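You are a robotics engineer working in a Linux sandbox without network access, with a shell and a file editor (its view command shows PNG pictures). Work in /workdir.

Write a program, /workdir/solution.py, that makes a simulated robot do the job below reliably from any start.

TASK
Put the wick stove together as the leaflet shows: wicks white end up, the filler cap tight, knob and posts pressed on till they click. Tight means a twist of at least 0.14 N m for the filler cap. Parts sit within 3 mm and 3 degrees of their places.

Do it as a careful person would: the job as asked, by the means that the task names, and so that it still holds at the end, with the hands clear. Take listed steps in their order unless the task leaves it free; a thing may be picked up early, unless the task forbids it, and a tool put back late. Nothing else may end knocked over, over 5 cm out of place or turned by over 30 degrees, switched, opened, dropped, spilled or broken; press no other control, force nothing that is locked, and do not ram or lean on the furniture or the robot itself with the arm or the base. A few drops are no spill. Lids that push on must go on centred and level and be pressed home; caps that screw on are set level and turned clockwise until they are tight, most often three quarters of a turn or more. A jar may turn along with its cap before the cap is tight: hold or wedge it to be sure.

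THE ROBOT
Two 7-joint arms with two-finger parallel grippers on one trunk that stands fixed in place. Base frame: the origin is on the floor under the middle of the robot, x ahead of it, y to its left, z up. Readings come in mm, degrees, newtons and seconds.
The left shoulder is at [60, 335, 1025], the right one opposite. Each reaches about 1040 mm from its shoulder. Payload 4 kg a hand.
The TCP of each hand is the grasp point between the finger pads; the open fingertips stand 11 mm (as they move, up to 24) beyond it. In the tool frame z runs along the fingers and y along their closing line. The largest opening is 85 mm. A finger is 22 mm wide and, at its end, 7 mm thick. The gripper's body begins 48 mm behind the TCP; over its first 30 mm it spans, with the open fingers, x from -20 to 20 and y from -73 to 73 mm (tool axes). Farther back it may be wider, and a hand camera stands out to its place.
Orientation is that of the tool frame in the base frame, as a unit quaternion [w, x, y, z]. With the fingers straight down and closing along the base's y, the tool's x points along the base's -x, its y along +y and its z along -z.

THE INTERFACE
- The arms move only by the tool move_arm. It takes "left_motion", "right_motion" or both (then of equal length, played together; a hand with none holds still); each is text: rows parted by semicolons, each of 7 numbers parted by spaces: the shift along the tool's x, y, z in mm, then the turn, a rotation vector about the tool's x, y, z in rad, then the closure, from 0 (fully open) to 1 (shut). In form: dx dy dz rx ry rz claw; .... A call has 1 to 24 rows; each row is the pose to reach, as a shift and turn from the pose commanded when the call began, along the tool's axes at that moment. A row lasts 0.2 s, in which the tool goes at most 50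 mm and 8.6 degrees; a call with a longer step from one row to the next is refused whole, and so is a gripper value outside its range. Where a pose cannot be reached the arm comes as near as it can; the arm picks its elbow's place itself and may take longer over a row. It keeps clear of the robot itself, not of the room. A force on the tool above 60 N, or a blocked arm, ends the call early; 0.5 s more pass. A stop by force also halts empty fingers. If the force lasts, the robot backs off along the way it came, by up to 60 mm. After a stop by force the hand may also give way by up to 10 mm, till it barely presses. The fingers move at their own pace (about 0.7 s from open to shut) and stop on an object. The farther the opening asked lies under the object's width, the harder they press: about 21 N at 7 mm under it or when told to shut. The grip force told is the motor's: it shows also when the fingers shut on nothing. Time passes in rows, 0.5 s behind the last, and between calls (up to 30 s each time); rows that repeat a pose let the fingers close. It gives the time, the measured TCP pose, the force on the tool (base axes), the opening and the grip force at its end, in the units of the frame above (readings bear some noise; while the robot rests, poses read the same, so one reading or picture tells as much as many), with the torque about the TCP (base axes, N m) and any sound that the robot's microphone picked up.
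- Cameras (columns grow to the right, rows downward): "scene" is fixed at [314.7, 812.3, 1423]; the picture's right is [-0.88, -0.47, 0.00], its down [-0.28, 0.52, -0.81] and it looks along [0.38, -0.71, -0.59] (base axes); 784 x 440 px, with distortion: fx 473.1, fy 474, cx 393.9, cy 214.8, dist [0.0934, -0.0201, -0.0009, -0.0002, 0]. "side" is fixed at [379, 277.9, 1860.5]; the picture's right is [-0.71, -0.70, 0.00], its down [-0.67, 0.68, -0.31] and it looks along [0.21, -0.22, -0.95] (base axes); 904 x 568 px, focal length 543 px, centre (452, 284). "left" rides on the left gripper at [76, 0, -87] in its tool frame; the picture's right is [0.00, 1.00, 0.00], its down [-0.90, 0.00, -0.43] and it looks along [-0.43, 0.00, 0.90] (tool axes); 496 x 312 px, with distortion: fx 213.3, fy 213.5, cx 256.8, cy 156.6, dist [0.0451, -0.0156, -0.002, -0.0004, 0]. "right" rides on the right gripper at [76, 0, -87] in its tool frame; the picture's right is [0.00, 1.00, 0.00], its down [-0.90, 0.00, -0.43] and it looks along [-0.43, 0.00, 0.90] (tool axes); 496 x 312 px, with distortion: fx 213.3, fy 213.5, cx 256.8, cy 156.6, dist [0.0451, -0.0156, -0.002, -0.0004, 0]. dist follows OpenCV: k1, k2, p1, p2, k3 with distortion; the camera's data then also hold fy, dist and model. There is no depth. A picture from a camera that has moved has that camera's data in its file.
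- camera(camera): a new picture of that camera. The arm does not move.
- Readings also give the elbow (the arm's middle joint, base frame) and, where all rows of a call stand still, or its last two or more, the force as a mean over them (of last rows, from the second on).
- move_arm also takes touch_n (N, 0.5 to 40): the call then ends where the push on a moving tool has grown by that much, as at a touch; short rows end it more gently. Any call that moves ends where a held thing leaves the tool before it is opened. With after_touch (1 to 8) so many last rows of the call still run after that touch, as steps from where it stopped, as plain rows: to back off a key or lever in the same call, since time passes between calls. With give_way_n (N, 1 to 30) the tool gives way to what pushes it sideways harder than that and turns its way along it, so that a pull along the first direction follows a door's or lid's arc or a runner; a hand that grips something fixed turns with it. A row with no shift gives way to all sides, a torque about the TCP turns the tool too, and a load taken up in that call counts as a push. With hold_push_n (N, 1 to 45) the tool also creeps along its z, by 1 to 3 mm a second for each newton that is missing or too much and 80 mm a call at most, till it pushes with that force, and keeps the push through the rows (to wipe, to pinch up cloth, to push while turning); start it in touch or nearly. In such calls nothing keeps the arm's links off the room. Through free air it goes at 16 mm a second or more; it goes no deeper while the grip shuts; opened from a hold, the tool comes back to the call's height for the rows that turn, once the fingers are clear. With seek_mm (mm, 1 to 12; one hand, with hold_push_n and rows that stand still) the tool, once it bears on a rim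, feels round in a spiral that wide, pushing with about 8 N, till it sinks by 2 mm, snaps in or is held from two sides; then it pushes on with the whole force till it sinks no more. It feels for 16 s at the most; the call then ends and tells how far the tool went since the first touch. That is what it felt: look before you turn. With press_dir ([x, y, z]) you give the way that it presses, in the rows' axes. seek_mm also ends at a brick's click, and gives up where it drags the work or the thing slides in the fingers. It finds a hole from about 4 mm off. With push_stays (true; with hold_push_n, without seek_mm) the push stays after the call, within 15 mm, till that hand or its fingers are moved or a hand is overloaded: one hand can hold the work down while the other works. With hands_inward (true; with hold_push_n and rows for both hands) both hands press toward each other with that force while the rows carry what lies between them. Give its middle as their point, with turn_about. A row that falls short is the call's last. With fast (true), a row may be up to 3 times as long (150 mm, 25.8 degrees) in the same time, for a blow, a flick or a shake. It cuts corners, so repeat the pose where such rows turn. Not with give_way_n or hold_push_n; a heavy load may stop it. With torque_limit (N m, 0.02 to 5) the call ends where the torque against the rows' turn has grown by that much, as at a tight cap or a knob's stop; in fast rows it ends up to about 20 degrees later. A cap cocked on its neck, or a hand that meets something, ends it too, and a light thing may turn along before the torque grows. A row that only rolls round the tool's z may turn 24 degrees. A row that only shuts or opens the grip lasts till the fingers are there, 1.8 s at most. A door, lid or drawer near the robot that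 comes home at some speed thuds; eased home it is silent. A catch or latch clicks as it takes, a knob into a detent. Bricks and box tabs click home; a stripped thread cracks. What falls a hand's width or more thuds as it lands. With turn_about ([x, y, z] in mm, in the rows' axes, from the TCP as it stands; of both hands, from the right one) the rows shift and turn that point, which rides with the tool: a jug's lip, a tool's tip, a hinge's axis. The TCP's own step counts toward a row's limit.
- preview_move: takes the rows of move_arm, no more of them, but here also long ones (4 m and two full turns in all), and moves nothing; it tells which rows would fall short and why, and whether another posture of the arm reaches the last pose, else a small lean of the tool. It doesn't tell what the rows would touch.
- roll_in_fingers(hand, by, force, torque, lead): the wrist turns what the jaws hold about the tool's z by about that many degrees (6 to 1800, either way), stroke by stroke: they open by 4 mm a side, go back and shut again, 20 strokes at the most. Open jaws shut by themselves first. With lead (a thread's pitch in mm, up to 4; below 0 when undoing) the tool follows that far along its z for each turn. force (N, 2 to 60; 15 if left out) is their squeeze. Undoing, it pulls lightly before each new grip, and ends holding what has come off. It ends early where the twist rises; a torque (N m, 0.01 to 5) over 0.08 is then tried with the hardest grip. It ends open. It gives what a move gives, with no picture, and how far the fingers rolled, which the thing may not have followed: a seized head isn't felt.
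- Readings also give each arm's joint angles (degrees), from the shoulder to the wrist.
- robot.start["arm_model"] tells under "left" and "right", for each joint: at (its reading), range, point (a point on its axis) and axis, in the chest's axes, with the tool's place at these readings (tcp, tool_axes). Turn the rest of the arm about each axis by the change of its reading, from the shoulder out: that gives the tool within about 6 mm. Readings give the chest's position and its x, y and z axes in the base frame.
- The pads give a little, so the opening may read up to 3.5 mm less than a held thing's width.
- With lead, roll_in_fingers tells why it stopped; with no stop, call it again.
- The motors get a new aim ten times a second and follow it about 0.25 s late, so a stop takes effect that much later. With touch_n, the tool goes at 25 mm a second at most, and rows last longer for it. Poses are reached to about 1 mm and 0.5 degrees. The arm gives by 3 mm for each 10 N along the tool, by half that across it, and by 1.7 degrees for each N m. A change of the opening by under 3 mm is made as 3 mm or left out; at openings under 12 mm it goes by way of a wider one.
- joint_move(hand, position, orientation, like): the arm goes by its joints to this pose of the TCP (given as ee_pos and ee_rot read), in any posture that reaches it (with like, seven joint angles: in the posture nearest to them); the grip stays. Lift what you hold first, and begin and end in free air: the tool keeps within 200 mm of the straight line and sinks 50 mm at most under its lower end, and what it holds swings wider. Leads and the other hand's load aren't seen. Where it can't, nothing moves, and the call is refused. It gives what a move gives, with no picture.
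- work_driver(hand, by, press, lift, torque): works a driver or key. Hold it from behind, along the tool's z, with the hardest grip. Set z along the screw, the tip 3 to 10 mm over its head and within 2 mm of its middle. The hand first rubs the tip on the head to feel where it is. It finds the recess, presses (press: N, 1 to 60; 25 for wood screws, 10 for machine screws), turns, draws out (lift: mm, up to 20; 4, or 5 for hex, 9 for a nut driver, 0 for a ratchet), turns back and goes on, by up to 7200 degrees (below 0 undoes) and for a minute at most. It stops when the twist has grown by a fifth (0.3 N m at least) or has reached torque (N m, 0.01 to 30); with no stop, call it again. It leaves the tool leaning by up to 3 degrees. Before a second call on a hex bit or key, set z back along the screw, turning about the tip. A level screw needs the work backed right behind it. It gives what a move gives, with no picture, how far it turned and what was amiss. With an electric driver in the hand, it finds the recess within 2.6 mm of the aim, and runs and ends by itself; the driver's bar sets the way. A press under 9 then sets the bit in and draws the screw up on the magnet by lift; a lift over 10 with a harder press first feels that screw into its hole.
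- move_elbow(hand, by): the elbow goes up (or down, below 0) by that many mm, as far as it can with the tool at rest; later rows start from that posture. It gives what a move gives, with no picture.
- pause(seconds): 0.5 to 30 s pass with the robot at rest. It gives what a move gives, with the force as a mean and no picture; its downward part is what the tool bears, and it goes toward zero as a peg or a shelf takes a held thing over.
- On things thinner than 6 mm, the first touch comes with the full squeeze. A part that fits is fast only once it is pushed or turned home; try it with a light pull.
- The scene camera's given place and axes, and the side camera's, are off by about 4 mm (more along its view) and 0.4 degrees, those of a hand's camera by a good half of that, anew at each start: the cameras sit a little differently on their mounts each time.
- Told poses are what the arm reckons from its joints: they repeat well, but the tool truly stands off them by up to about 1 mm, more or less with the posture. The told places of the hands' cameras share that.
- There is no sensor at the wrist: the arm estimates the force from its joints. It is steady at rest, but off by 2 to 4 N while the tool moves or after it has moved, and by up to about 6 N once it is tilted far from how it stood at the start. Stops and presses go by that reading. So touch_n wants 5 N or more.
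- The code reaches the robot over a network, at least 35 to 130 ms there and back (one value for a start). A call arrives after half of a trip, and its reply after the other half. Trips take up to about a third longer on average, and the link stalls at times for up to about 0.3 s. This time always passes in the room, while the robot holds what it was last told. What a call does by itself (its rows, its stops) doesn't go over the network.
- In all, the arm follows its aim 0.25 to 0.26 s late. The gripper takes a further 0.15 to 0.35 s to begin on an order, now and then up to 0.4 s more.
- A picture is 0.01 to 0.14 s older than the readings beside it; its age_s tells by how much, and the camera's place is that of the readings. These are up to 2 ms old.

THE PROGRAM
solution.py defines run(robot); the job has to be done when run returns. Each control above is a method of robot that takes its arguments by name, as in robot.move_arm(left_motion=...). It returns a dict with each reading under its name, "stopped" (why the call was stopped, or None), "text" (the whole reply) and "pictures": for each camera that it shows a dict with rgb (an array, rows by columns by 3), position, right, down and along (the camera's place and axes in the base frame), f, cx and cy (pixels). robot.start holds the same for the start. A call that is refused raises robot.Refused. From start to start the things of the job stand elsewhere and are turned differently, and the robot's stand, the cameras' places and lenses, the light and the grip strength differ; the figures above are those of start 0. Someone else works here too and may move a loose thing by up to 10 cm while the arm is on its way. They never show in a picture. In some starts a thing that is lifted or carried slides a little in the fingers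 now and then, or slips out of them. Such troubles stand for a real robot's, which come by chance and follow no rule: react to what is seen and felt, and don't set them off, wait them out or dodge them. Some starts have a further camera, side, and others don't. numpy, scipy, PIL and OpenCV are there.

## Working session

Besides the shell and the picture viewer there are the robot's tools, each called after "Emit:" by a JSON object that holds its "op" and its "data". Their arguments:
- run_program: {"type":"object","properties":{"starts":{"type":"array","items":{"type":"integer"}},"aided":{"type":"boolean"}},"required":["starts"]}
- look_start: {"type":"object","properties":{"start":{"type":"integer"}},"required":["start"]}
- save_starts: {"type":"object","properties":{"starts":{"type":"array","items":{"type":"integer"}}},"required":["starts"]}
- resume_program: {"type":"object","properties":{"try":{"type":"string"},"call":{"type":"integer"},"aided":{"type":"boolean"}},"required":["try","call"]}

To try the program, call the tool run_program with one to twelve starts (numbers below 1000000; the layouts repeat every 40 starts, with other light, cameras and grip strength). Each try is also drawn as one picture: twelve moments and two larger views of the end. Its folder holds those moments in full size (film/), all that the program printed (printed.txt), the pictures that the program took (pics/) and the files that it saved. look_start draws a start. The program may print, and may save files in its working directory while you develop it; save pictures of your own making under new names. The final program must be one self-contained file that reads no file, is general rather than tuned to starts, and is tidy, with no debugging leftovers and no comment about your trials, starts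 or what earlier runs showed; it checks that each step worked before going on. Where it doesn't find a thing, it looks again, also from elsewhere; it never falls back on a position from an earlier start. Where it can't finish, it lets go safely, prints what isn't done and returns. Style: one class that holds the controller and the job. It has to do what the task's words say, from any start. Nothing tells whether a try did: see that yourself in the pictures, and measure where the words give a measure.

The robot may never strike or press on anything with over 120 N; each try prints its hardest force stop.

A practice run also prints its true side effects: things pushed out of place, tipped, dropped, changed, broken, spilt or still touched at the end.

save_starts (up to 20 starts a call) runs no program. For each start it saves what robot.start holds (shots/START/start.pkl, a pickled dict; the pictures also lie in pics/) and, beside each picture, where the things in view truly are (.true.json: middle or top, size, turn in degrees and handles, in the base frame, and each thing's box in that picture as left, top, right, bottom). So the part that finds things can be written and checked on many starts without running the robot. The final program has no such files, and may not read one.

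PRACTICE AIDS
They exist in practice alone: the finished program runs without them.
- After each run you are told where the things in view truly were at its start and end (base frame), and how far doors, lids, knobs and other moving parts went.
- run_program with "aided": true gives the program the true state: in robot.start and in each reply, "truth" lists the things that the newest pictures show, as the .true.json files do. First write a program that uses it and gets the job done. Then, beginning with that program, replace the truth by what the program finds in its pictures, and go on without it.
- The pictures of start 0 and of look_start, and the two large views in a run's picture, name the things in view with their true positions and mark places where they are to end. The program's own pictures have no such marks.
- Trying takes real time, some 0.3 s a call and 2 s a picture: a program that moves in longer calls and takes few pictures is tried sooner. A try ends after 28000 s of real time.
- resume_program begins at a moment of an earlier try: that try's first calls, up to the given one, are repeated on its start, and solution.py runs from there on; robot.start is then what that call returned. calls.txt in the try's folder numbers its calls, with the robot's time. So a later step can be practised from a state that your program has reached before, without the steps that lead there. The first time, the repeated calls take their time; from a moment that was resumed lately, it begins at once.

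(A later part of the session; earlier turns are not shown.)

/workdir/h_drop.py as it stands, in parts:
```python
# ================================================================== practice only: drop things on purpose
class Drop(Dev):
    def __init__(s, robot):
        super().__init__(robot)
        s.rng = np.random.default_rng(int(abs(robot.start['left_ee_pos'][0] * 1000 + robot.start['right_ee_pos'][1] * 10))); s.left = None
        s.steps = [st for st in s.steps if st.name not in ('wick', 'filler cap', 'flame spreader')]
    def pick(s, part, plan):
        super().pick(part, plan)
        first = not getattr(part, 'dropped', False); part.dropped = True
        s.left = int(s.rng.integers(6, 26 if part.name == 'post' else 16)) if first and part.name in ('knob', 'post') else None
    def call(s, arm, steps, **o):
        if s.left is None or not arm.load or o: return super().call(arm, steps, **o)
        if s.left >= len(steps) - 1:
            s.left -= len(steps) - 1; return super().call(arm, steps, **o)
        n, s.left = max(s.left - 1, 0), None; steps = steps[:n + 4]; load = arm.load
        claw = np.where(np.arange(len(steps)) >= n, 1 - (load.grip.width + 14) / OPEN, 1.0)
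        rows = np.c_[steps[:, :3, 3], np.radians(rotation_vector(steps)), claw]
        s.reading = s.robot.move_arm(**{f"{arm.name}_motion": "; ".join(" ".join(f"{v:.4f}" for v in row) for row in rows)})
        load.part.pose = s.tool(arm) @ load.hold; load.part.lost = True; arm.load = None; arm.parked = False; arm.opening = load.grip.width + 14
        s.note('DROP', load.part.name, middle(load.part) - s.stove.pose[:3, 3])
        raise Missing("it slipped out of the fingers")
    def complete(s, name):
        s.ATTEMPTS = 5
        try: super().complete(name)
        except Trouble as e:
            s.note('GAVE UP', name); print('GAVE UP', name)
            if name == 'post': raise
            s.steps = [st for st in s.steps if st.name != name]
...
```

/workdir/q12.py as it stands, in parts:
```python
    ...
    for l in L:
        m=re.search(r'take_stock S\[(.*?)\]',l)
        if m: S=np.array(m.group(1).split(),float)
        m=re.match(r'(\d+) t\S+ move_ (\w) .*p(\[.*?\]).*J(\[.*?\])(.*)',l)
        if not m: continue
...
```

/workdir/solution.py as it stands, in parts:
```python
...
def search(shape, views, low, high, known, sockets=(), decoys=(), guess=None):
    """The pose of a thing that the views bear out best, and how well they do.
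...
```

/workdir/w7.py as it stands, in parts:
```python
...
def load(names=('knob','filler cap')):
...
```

View /workdir/v/a.png

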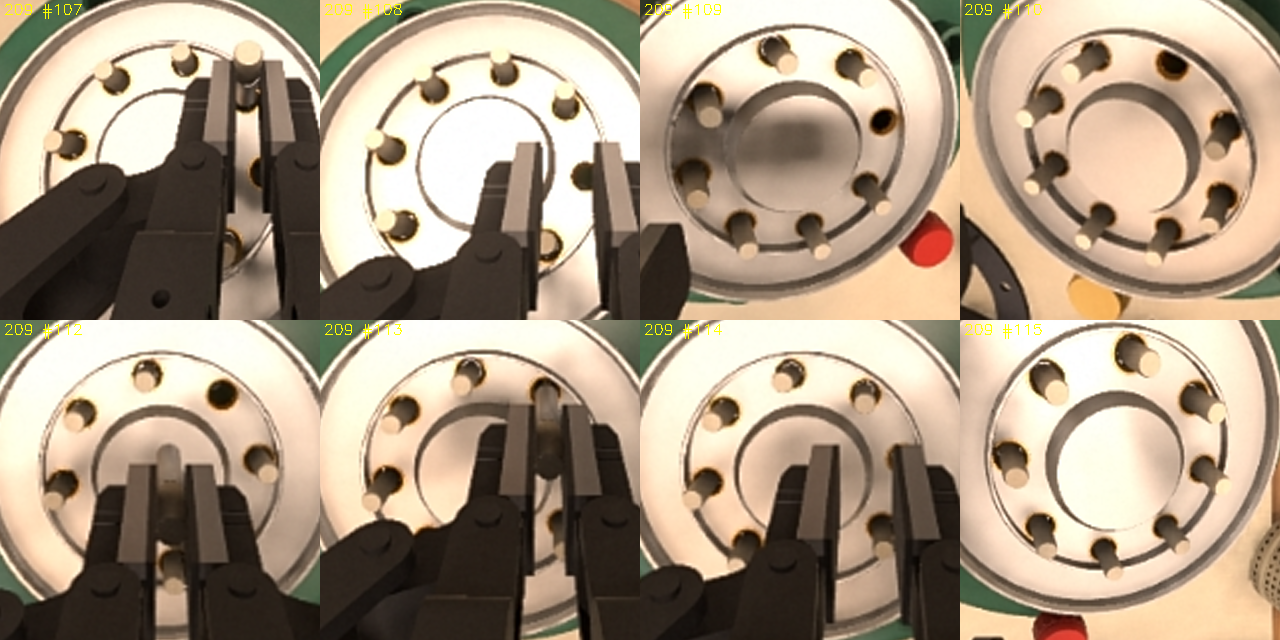

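Emit:
{"op": "run_program", "data": {"starts": [216,217,218,219,220,221,222,223]}}

```text
start 216: the program ran to its end; ended at 1514 s after 612 calls; force stops 0; side effects: st inner on the floor; picture: runs/036_start216/film.png
truly, at the start (base frame, mm): stove wick middle [484.0, 320.0, 774.0], turned -90.0 degrees; stove wick middle [484.0, 284.0, 774.0], turned -90.0 degrees; stove wick middle [484.0, 248.0, 774.0], turned -90.0 degrees; stove wick middle [484.0, 212.0, 774.0], turned -90.0 degrees; stove wick middle [524.0, 320.0, 774.0], turned -90.0 degrees; stove wick middle [524.0, 284.0, 774.0], turned -90.0 degrees; stove wick middle [524.0, 248.0, 774.0], turned -90.0 degrees; stove wick middle [524.0, 212.0, 774.0], turned -90.0 degrees; inner chimney middle [444.0, -49.0, 784.0], turned -66.0 degrees; outer chimney middle [606.0, -175.0, 787.0], turned 73.0 degrees; heat shield middle [719.0, -315.0, 794.0], turned -90.0 degrees; flame spreader middle [451.0, -274.0, 755.0], turned -147.0 degrees; pan support middle [708.0, 337.0, 752.0], turned 1.0 degrees; filler cap middle [511.0, 442.0, 750.0], turned -166.0 degrees; wick knob middle [441.0, -186.0, 750.0], turned -169.0 degrees; support post middle [604.0, -280.0, 824.0], turned -90.0 degrees
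truly, at the end (base frame, mm): stove wick middle [699.0, 16.0, 836.0], turned -55.0 degrees; stove wick middle [650.0, -5.0, 836.0], turned -30.0 degrees; stove wick middle [629.0, 44.0, 836.0], turned -128.0 degrees; stove wick middle [678.0, 65.0, 836.0], turned -69.0 degrees; stove wick middle [678.0, -5.0, 836.0], turned -37.0 degrees; stove wick middle [629.0, 15.0, 836.0], turned -26.0 degrees; stove wick middle [649.0, 65.0, 836.0], turned -158.0 degrees; stove wick middle [699.0, 44.0, 836.0], turned -156.0 degrees; inner chimney middle [432.0, 343.0, 29.0], turned -16.0 degrees; outer chimney middle [606.0, -175.0, 787.0], turned 73.0 degrees; heat shield middle [719.0, -315.0, 794.0], turned -90.0 degrees; flame spreader middle [451.0, -274.0, 755.0], turned -147.0 degrees; pan support middle [708.0, 337.0, 752.0], turned 1.0 degrees; filler cap middle [616.0, 113.0, 834.0], turned 177.0 degrees; wick knob middle [616.0, -53.0, 839.0], turned 177.0 degrees; support post middle [604.0, -280.0, 824.0], turned -90.0 degrees
filler cap: the fingers missed it.
inner chimney: it slipped out of the fingers.
inner chimney: it isn't where it seemed to be.
inner chimney: it isn't where it seemed to be.
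inner chimney: it isn't where it seemed to be.
inner chimney: it isn't where it seemed to be.
inner chimney: the fingers missed it.
inner chimney: there is no way to take it.
inner chimney: there is no way to take it.
inner chimney: it isn't where it seemed to be.
Stopped: the inner chimney could not be fitted.
Not done: inner chimney, flame spreader, outer chimney, heat shield, post, post, post, pan support.

start 217: the program ran to its end; ended at 1371 s after 611 calls; force stops 0; side effects: none; picture: runs/036_start217/film.png
truly, at the start (base frame, mm): stove wick middle [384.0, 270.0, 774.0], turned -90.0 degrees; stove wick middle [384.0, 234.0, 774.0], turned -90.0 degrees; stove wick middle [384.0, 198.0, 774.0], turned -90.0 degrees; stove wick middle [384.0, 162.0, 774.0], turned -90.0 degrees; stove wick middle [424.0, 270.0, 774.0], turned -90.0 degrees; stove wick middle [424.0, 234.0, 774.0], turned -90.0 degrees; stove wick middle [424.0, 198.0, 774.0], turned -90.0 degrees; stove wick middle [424.0, 162.0, 774.0], turned -90.0 degrees; inner chimney middle [364.0, -162.0, 784.0], turned 154.0 degrees; outer chimney middle [552.0, -233.0, 787.0], turned 92.0 degrees; heat shield middle [619.0, -365.0, 794.0], turned -90.0 degrees; flame spreader middle [374.0, -359.0, 755.0], turned 134.0 degrees; pan support middle [618.0, 232.0, 752.0], turned -90.0 degrees; filler cap middle [451.0, 423.0, 744.0], turned -19.0 degrees; wick knob middle [328.0, -70.0, 745.0], turned 94.0 degrees; support post middle [504.0, -330.0, 824.0], turned -90.0 degrees
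truly, at the end (base frame, mm): stove wick middle [600.0, -35.0, 836.0], turned -95.0 degrees; stove wick middle [550.0, -55.0, 836.0], turned -90.0 degrees; stove wick middle [529.0, -5.0, 836.0], turned -38.0 degrees; stove wick middle [579.0, 15.0, 836.0], turned -137.0 degrees; stove wick middle [579.0, -55.0, 836.0], turned -83.0 degrees; stove wick middle [529.0, -35.0, 836.0], turned 157.0 degrees; stove wick middle [549.0, 15.0, 836.0], turned 136.0 degrees; stove wick middle [599.0, -6.0, 836.0], turned -172.0 degrees; inner chimney middle [565.0, -21.0, 891.0], turned 88.0 degrees; outer chimney middle [564.0, -20.0, 894.0], turned 170.0 degrees; heat shield middle [564.0, -20.0, 901.0], turned -106.0 degrees; flame spreader middle [565.0, -21.0, 940.0], turned 131.0 degrees; pan support middle [565.0, -20.0, 969.0], turned -90.0 degrees; filler cap middle [516.0, 63.0, 834.0], turned 154.0 degrees; wick knob middle [516.0, -103.0, 839.0], turned -180.0 degrees; support post middle [609.0, 58.0, 887.0], turned 31.0 degrees
The stove is put together.

start 218: the program ran to its end; ended at 1395 s after 617 calls; force stops 0; side effects: none; picture: runs/036_start218/film.png
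truly, at the start (base frame, mm): stove wick middle [384.0, 270.0, 774.0], turned -90.0 degrees; stove wick middle [384.0, 234.0, 774.0], turned -90.0 degrees; stove wick middle [384.0, 198.0, 774.0], turned -90.0 degrees; stove wick middle [384.0, 162.0, 774.0], turned -90.0 degrees; stove wick middle [424.0, 270.0, 774.0], turned -90.0 degrees; stove wick middle [424.0, 234.0, 774.0], turned -90.0 degrees; stove wick middle [424.0, 198.0, 774.0], turned -90.0 degrees; stove wick middle [424.0, 162.0, 774.0], turned -90.0 degrees; inner chimney middle [379.0, -53.0, 784.0], turned 133.0 degrees; outer chimney middle [732.0, -217.0, 782.0], turned -108.0 degrees; heat shield middle [619.0, -365.0, 794.0], turned -90.0 degrees; flame spreader middle [397.0, -418.0, 755.0], turned 47.0 degrees; pan support middle [579.0, 255.0, 752.0], turned -90.0 degrees; filler cap middle [412.0, 408.0, 750.0], turned 92.0 degrees; wick knob middle [343.0, -239.0, 750.0], turned 101.0 degrees; support post middle [504.0, -330.0, 824.0], turned -90.0 degrees
truly, at the end (base frame, mm): stove wick middle [599.0, -34.0, 836.0], turned -91.0 degrees; stove wick middle [550.0, -55.0, 836.0], turned -90.0 degrees; stove wick middle [529.0, -5.0, 836.0], turned -42.0 degrees; stove wick middle [578.0, 16.0, 836.0], turned 10.0 degrees; stove wick middle [578.0, -55.0, 836.0], turned -91.0 degrees; stove wick middle [529.0, -34.0, 836.0], turned 163.0 degrees; stove wick middle [550.0, 15.0, 836.0], turned 128.0 degrees; stove wick middle [599.0, -5.0, 836.0], turned 179.0 degrees; inner chimney middle [565.0, -20.0, 891.0], turned -111.0 degrees; outer chimney middle [563.0, -20.0, 894.0], turned -75.0 degrees; heat shield middle [564.0, -20.0, 901.0], turned -66.0 degrees; flame spreader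 middle [565.0, -20.0, 940.0], turned 24.0 degrees; pan support middle [564.0, -20.0, 969.0], turned -90.0 degrees; filler cap middle [516.0, 63.0, 834.0], turned -70.0 degrees; wick knob middle [516.0, -103.0, 839.0], turned 126.0 degrees; support post middle [609.0, 58.0, 887.0], turned 23.0 degrees
The stove is put together.

start 219: the program ran to its end; ended at 1464 s after 658 calls; force stops 0; side effects: none; picture: runs/036_start219/film.png
truly, at the start (base frame, mm): stove wick middle [534.0, 220.0, 774.0], turned -90.0 degrees; stove wick middle [534.0, 184.0, 774.0], turned -90.0 degrees; stove wick middle [534.0, 148.0, 774.0], turned -90.0 degrees; stove wick middle [534.0, 112.0, 774.0], turned -90.0 degrees; stove wick middle [574.0, 220.0, 774.0], turned -90.0 degrees; stove wick middle [574.0, 184.0, 774.0], turned -90.0 degrees; stove wick middle [574.0, 148.0, 774.0], turned -90.0 degrees; stove wick middle [574.0, 112.0, 774.0], turned -90.0 degrees; inner chimney middle [843.0, -270.0, 784.0], turned 82.0 degrees; outer chimney middle [718.0, -282.0, 787.0], turned -86.0 degrees; heat shield middle [769.0, -415.0, 794.0], turned -90.0 degrees; flame spreader middle [510.0, -246.0, 755.0], turned -179.0 degrees; pan support middle [753.0, 200.0, 752.0], turned 28.0 degrees; filler cap middle [527.0, 295.0, 750.0], turned -63.0 degrees; wick knob middle [609.0, -236.0, 750.0], turned 92.0 degrees; support post middle [654.0, -380.0, 824.0], turned -90.0 degrees
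truly, at the end (base frame, mm): stove wick middle [749.0, -84.0, 836.0], turned -119.0 degrees; stove wick middle [700.0, -105.0, 836.0], turned -127.0 degrees; stove wick middle [679.0, -55.0, 836.0], turned -147.0 degrees; stove wick middle [728.0, -35.0, 836.0], turned -169.0 degrees; stove wick middle [729.0, -105.0, 836.0], turned -119.0 degrees; stove wick middle [679.0, -85.0, 836.0], turned -72.0 degrees; stove wick middle [700.0, -35.0, 836.0], turned -95.0 degrees; stove wick middle [749.0, -56.0, 836.0], turned -147.0 degrees; inner chimney middle [714.0, -70.0, 891.0], turned 161.0 degrees; outer chimney middle [714.0, -70.0, 894.0], turned -41.0 degrees; heat shield middle [714.0, -70.0, 901.0], turned -90.0 degrees; flame spreader middle [715.0, -70.0, 940.0], turned -104.0 degrees; pan support middle [715.0, -70.0, 969.0], turned 30.0 degrees; filler cap middle [666.0, 13.0, 834.0], turned -19.0 degrees; wick knob middle [666.0, -153.0, 839.0], turned 145.0 degrees; support post middle [759.0, 8.0, 887.0], turned 8.0 degrees
heat shield: it slipped out of the fingers.
The stove is put together.

start 220: the program ran to its end; ended at 1362 s after 625 calls; force stops 0; side effects: none; picture: runs/036_start220/film.png
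truly, at the start (base frame, mm): stove wick middle [484.0, 370.0, 774.0], turned -90.0 degrees; stove wick middle [484.0, 334.0, 774.0], turned -90.0 degrees; stove wick middle [484.0, 298.0, 774.0], turned -90.0 degrees; stove wick middle [484.0, 262.0, 774.0], turned -90.0 degrees; stove wick middle [524.0, 370.0, 774.0], turned -90.0 degrees; stove wick middle [524.0, 334.0, 774.0], turned -90.0 degrees; stove wick middle [524.0, 298.0, 774.0], turned -90.0 degrees; stove wick middle [524.0, 262.0, 774.0], turned -90.0 degrees; inner chimney middle [466.0, -98.0, 784.0], turned -79.0 degrees; outer chimney middle [766.0, -124.0, 787.0], turned -2.0 degrees; heat shield middle [719.0, -265.0, 794.0], turned -90.0 degrees; flame spreader middle [445.0, -274.0, 755.0], turned 29.0 degrees; pan support middle [669.0, 363.0, 752.0], turned 16.0 degrees; filler cap middle [476.0, 493.0, 750.0], turned -146.0 degrees; wick knob middle [528.0, -317.0, 750.0], turned 55.0 degrees; support post middle [604.0, -230.0, 824.0], turned -90.0 degrees
truly, at the end (base frame, mm): stove wick middle [699.0, 66.0, 836.0], turned -72.0 degrees; stove wick middle [650.0, 45.0, 836.0], turned -153.0 degrees; stove wick middle [629.0, 95.0, 836.0], turned -141.0 degrees; stove wick middle [679.0, 115.0, 836.0], turned -88.0 degrees; stove wick middle [679.0, 45.0, 836.0], turned -66.0 degrees; stove wick middle [630.0, 65.0, 836.0], turned -1.0 degrees; stove wick middle [650.0, 115.0, 836.0], turned -101.0 degrees; stove wick middle [699.0, 94.0, 836.0], turned -34.0 degrees; inner chimney middle [664.0, 80.0, 891.0], turned -92.0 degrees; outer chimney middle [665.0, 80.0, 894.0], turned 80.0 degrees; heat shield middle [664.0, 80.0, 901.0], turned 10.0 degrees; flame spreader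 middle [664.0, 81.0, 940.0], turned 90.0 degrees; pan support middle [665.0, 80.0, 969.0], turned 30.0 degrees; filler cap middle [617.0, 163.0, 834.0], turned -172.0 degrees; wick knob middle [616.0, -3.0, 839.0], turned 154.0 degrees; support post middle [710.0, 158.0, 887.0], turned -82.0 degrees
wick: it can't be seen on its seat.
The stove is put together.

start 221: the program ran to its end; ended at 1448 s after 651 calls; force stops 0; side effects: none; picture: runs/036_start221/film.png
truly, at the start (base frame, mm): stove wick middle [434.0, 320.0, 774.0], turned -90.0 degrees; stove wick middle [434.0, 284.0, 774.0], turned -90.0 degrees; stove wick middle [434.0, 248.0, 774.0], turned -90.0 degrees; stove wick middle [434.0, 212.0, 774.0], turned -90.0 degrees; stove wick middle [474.0, 320.0, 774.0], turned -90.0 degrees; stove wick middle [474.0, 284.0, 774.0], turned -90.0 degrees; stove wick middle [474.0, 248.0, 774.0], turned -90.0 degrees; stove wick middle [474.0, 212.0, 774.0], turned -90.0 degrees; inner chimney middle [430.0, 42.0, 784.0], turned 155.0 degrees; outer chimney middle [700.0, -173.0, 787.0], turned -177.0 degrees; heat shield middle [657.0, -421.0, 792.0], turned -7.0 degrees; flame spreader middle [522.0, -164.0, 755.0], turned 53.0 degrees; pan support middle [646.0, 365.0, 752.0], turned 25.0 degrees; filler cap middle [431.0, 440.0, 750.0], turned -128.0 degrees; wick knob middle [442.0, -166.0, 750.0], turned -86.0 degrees; support post middle [554.0, -280.0, 824.0], turned -90.0 degrees
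truly, at the end (base frame, mm): stove wick middle [650.0, 15.0, 836.0], turned -72.0 degrees; stove wick middle [599.0, -5.0, 836.0], turned -141.0 degrees; stove wick middle [579.0, 44.0, 836.0], turned -140.0 degrees; stove wick middle [629.0, 65.0, 836.0], turned -143.0 degrees; stove wick middle [629.0, -6.0, 836.0], turned 115.0 degrees; stove wick middle [579.0, 15.0, 836.0], turned -103.0 degrees; stove wick middle [600.0, 65.0, 836.0], turned -104.0 degrees; stove wick middle [649.0, 44.0, 836.0], turned -129.0 degrees; inner chimney middle [614.0, 30.0, 891.0], turned 135.0 degrees; outer chimney middle [614.0, 29.0, 894.0], turned -134.0 degrees; heat shield middle [614.0, 31.0, 901.0], turned 100.0 degrees; flame spreader middle [614.0, 31.0, 940.0], turned 72.0 degrees; pan support middle [614.0, 30.0, 969.0], turned 30.0 degrees; filler cap middle [566.0, 113.0, 834.0], turned 87.0 degrees; wick knob middle [566.0, -53.0, 839.0], turned 180.0 degrees; support post middle [659.0, 108.0, 887.0], turned 4.0 degrees
pan support: it is no longer in its place.
The stove is put together.

start 222: the program ran to its end; ended at 1403 s after 635 calls; force stops 0; side effects: none; picture: runs/036_start222/film.png
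truly, at the start (base frame, mm): stove wick middle [434.0, 270.0, 774.0], turned -90.0 degrees; stove wick middle [434.0, 234.0, 774.0], turned -90.0 degrees; stove wick middle [434.0, 198.0, 774.0], turned -90.0 degrees; stove wick middle [434.0, 162.0, 774.0], turned -90.0 degrees; stove wick middle [474.0, 270.0, 774.0], turned -90.0 degrees; stove wick middle [474.0, 234.0, 774.0], turned -90.0 degrees; stove wick middle [474.0, 198.0, 774.0], turned -90.0 degrees; stove wick middle [474.0, 162.0, 774.0], turned -90.0 degrees; inner chimney middle [443.0, -16.0, 784.0], turned -171.0 degrees; outer chimney middle [684.0, -220.0, 787.0], turned -90.0 degrees; heat shield middle [661.0, -355.0, 794.0], turned 88.0 degrees; flame spreader middle [494.0, -411.0, 755.0], turned 104.0 degrees; pan support middle [659.0, 231.0, 752.0], turned 173.0 degrees; filler cap middle [422.0, 425.0, 738.0], turned -154.0 degrees; wick knob middle [573.0, -468.0, 743.0], turned 141.0 degrees; support post middle [554.0, -330.0, 824.0], turned -90.0 degrees
truly, at the end (base frame, mm): stove wick middle [649.0, -34.0, 836.0], turned -133.0 degrees; stove wick middle [599.0, -55.0, 836.0], turned -89.0 degrees; stove wick middle [579.0, -5.0, 836.0], turned 179.0 degrees; stove wick middle [629.0, 16.0, 836.0], turned -132.0 degrees; stove wick middle [629.0, -55.0, 836.0], turned -88.0 degrees; stove wick middle [579.0, -34.0, 836.0], turned -103.0 degrees; stove wick middle [600.0, 16.0, 836.0], turned 138.0 degrees; stove wick middle [650.0, -5.0, 836.0], turned -163.0 degrees; inner chimney middle [615.0, -19.0, 891.0], turned -79.0 degrees; outer chimney middle [614.0, -19.0, 894.0], turned -32.0 degrees; heat shield middle [615.0, -20.0, 901.0], turned 85.0 degrees; flame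 spreader middle [615.0, -20.0, 940.0], turned 42.0 degrees; pan support middle [614.0, -20.0, 969.0], turned 150.0 degrees; filler cap middle [566.0, 64.0, 834.0], turned -144.0 degrees; wick knob middle [566.0, -103.0, 839.0], turned -51.0 degrees; support post middle [659.0, 58.0, 887.0], turned 20.0 degrees
The stove is put together.

start 223: the program ran to its end; ended at 1631 s after 719 calls; force stops 0; side effects: none; picture: runs/036_start223/film.png
truly, at the start (base frame, mm): stove wick middle [534.0, 420.0, 774.0], turned -90.0 degrees; stove wick middle [534.0, 384.0, 774.0], turned -90.0 degrees; stove wick middle [534.0, 348.0, 774.0], turned -90.0 degrees; stove wick middle [534.0, 312.0, 774.0], turned -90.0 degrees; stove wick middle [574.0, 420.0, 774.0], turned -90.0 degrees; stove wick middle [574.0, 384.0, 774.0], turned -90.0 degrees; stove wick middle [574.0, 348.0, 774.0], turned -90.0 degrees; stove wick middle [574.0, 312.0, 774.0], turned -90.0 degrees; inner chimney middle [523.0, 9.0, 784.0], turned -77.0 degrees; outer chimney middle [802.0, -74.0, 787.0], turned -11.0 degrees; heat shield middle [769.0, -215.0, 794.0], turned -90.0 degrees; flame spreader middle [607.0, -66.0, 755.0], turned 69.0 degrees; pan support middle [760.0, 373.0, 752.0], turned 90.0 degrees; filler cap middle [581.0, 476.0, 750.0], turned -54.0 degrees; wick knob middle [476.0, -245.0, 744.0], turned 73.0 degrees; support post middle [654.0, -180.0, 824.0], turned -90.0 degrees
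truly, at the end (base frame, mm): stove wick middle [750.0, 116.0, 836.0], turned -163.0 degrees; stove wick middle [700.0, 95.0, 836.0], turned -56.0 degrees; stove wick middle [679.0, 144.0, 836.0], turned -150.0 degrees; stove wick middle [728.0, 165.0, 836.0], turned 154.0 degrees; stove wick middle [729.0, 95.0, 836.0], turned -57.0 degrees; stove wick middle [679.0, 116.0, 836.0], turned -43.0 degrees; stove wick middle [700.0, 165.0, 836.0], turned 173.0 degrees; stove wick middle [750.0, 144.0, 836.0], turned -175.0 degrees; inner chimney middle [714.0, 131.0, 891.0], turned 3.0 degrees; outer chimney middle [714.0, 130.0, 894.0], turned -34.0 degrees; heat shield middle [713.0, 131.0, 901.0], turned -4.0 degrees; flame spreader middle [714.0, 132.0, 940.0], turned 35.0 degrees; pan support middle [715.0, 131.0, 969.0], turned 30.0 degrees; filler cap middle [666.0, 213.0, 834.0], turned 171.0 degrees; wick knob middle [666.0, 47.0, 839.0], turned -42.0 degrees; support post middle [759.0, 52.0, 887.0], turned -3.0 degrees
post: it slipped out of the fingers.
The stove is put together.
```

```bash
cd /workdir; head -c 600 runs/036_start216/calls.txt; echo; grep -n "left the tool\|thud" runs/036_start216/calls.txt | cut -c1-300 | head; wc -l runs/036_start216/calls.txt
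```

```text
1 7.6 s joint_move
2 14.2 s joint_move
3 22.5 s move_arm
4 22.6 s camera
5 24.0 s move_arm
6 24.1 s camera
7 26.3 s move_arm
8 26.3 s camera
9 27.7 s move_arm
10 28.0 s camera
11 31.4 s move_arm
12 32.6 s joint_move
13 35.0 s move_arm
14 35.0 s camera
15 36.4 s move_arm
16 36.5 s camera
17 38.7 s move_arm
18 38.8 s camera
19 40.2 s move_arm
20 40.2 s camera
21 54.2 s move_arm
22 54.3 s camera
23 58.5 s move_arm
24 59.4 s joint_move
25 63.2 s move_arm
26 63.2 s camera
27 96.0 s move_arm
28 98.7 s move_arm
29 98.8 s camera
30 100.4 s move_arm
31 105.8 s move_arm
32 107.4 s move_arm
33 110.0 s mo
612 runs/036_start216/calls.txt
```

View /workdir/runs/036_start216/film.png

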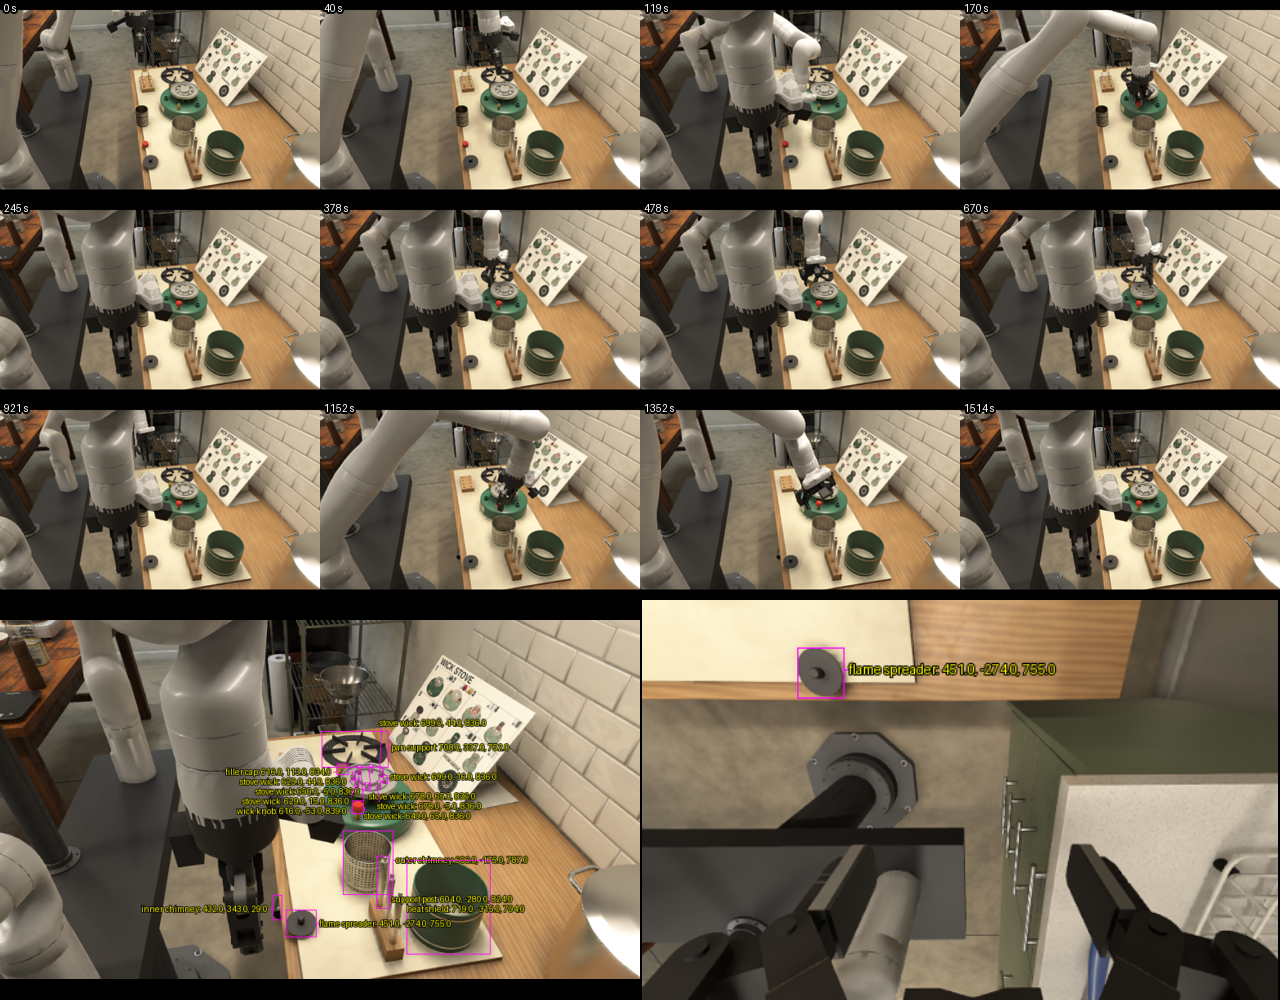

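```bash
cd /workdir; python - <<'E'
import glob,json,cv2,numpy as np
d='runs/036_start216'
fs=sorted(glob.glob(f'{d}/pics/*.png'),key=lambda f:int(f.split('/')[-1].split('_')[0]))
for i,f in list(enumerate(fs))[98:112]:
    j=json.load(open(f[:-4]+'.json')); print(i,f.split('/')[-1],np.round(j['position']),np.round(j['along'],2))
print(list(j.keys()))
E
awk '$1>=415 && $1<=450' runs/036_start216/calls.txt | tr '\n' ';'
```

```text
98 470_left.png [ 712.   -7. 1048.] [-0.13  0.13 -0.98]
99 473_left.png [ 730.  -15. 1032.] [-0.11  0.12 -0.99]
100 479_left.png [ 722.   -7. 1041.] [-0.12  0.11 -0.99]
101 481_left.png [ 658.  120. 1002.] [ 0.15 -0.63 -0.76]
102 483_left.png [ 633.  -44. 1015.] [ 0.31  0.43 -0.85]
103 485_left.png [490.  30. 971.] [-0.29 -0.5  -0.82]
104 487_left.png [ 442. -148.  972.] [ 0.    0.58 -0.82]
105 492_left.png [429. -83. 966.] [ 0.07  0.16 -0.98]
106 499_left.png [ 646.  430. 1146.] [-0.27  0.   -0.96]
107 501_left.png [ 676.  370. 1141.] [ 0.08 -0.   -1.  ]
108 503_left.png [ 674.  150. 1140.] [ 0.08 -0.   -1.  ]
109 505_left.png [ 646.  140. 1148.] [-0.27  0.   -0.96]
110 509_right.png [ 647. -370. 1144.] [-0.27  0.   -0.96]
111 511_right.png [ 674. -311. 1139.] [ 0.08 -0.   -1.  ]
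['position', 'right', 'down', 'along', 'f', 'cx', 'cy', 'fy', 'dist', 'model', 'age_s']
415 967.3 s camera;416 968.5 s move_arm;417 971.0 s move_arm;418 972.4 s move_arm;419 974.6 s move_arm;420 977.6 s move_arm;421 978.7 s move_arm;422 980.2 s move_arm;423 980.2 s camera;424 981.9 s move_arm;425 983.6 s move_arm;426 983.7 s camera;427 984.9 s move_arm;428 990.2 s move_arm;429 991.4 s move_arm;430 992.8 s move_arm;431 994.5 s move_arm;432 994.6 s camera;433 1000.1 s move_arm;434 1000.1 s camera;435 1006.5 s move_arm;436 1006.5 s camera;437 1012.9 s move_arm;438 1013.0 s camera;439 1018.9 s move_arm;440 1018.9 s camera;441 1021.7 s move_arm;442 1023.4 s move_arm;443 1025.3 s move_arm;444 1025.4 s camera;445 1026.5 s move_arm;446 1029.1 s move_arm;447 1031.0 s move_arm;448 1033.2 s move_arm;449 1035.0 s move_arm;450 1038.5 s move_arm;
```

```bash
cd /workdir; python - <<'E'
import glob,re,collections
import numpy as np
c=collections.Counter(); n=0
for f in sorted(glob.glob('runs/0[23]*/printed.txt')):
    k=int(f[5:8])
    if k<22 or k in (28,29,30): continue
    sol=open(f.replace('printed.txt','solution.py')).read()
    if 'practice drop' in sol.lower() or 'class Drop' in sol: continue
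    n+=1
    for l in open(f):
        if 'slipped' in l: c[l.split(':')[0]]+=1
print(n,c)
for f in sorted(glob.glob('runs/0[23]*/moves.txt')):
    k=int(f[5:8])
    if k<22 or k in (28,29,30): continue
    L=open(f).read().split('\n'); S=None; part=None
    for i,l in enumerate(L):
        m=re.search(r'take_stock S\[(.*?)\]',l)
        if m: S=np.array(m.group(1).split(),float)
        m=re.search(r'plan_fitting (\w+)',l)
        if m: part=m.group(1)
        if l.startswith('#') and 'slipped' in l and part not in('wick','post'):
            prev=[x for x in L[:i] if x and not x.startswith('#')][-3:]
            ps=[np.round(np.array(eval(re.search(r' p(\[.*?\])',x).group(1)))-S).astype(int).tolist() for x in prev]
            ts=[float(re.search(r' t([\d.]+)',x).group(1)) for x in prev]
            print(f[5:-10],part,ps,np.round(np.diff(ts),1),'left' if 'left the tool' in prev[-1] else 'width')
E
```

```text
96 Counter({'post': 10, 'flame spreader': 7, 'inner chimney': 5, 'knob': 4, 'wick': 4, 'heat shield': 4, 'pan support': 2, 'outer chimney': 1})
022_start2 knob [[-147, 62, 25], [-147, 63, 25], [-147, 63, 144]] [1.5 1.7] left
022_start2 inner [[-130, -467, 67], [-130, -467, 67], [-130, -467, 144]] [2.1 2.4] left
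022_start8 knob [[-172, 119, 25], [-172, 119, 26], [-172, 119, 115]] [1.6 1.4] left
024_start106 outer [[69, -149, 100], [69, -149, 100], [68, -149, 180]] [1.4 1.4] left
024_start75 flame [[-143, -362, 37], [-142, -362, 38], [-143, -361, 113]] [1.6 1.2] left
024_start80 knob [[-176, -4, 27], [-176, -4, 27], [-176, -4, 142]] [1.5 1.8] left
025_start44 heat [[94, -296, 115], [94, -296, 115], [94, -296, 217]] [1.3 1.6] left
025_start49 heat [[105, -386, 113], [105, -386, 113], [105, -386, 196]] [1.6 1.6] left
025_start55 flame [[-33, -226, 38], [-33, -226, 38], [-34, -226, 136]] [1.4 1.8] left
025_start55 flame [[-187, -96, 38], [-187, -96, 38], [-186, -96, 124]] [1.4 1.6] left
027_start102 knob [[-39, -454, 20], [-39, -454, 20], [-38, -454, 92]] [1.7 1.9] left
027_start107 flame [[-191, -208, 39], [-191, -208, 39], [-192, -208, 174]] [1.6 1.9] left
027_start107 flame [[-193, -213, 38], [-193, -213, 38], [-193, -212, 150]] [1.6 1.7] left
027_start111 pan [[3, 223, 30], [3, 223, 85], [0, 203, 197]] [1.5 1.2] left
031_start153 flame [[-135, -447, 33], [-135, -447, 33], [-136, -447, 112]] [1.7 1.4] left
033_start163 heat [[-20, -438, 114], [-21, -439, 114], [-21, -438, 189]] [1.5 1.4] left
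```

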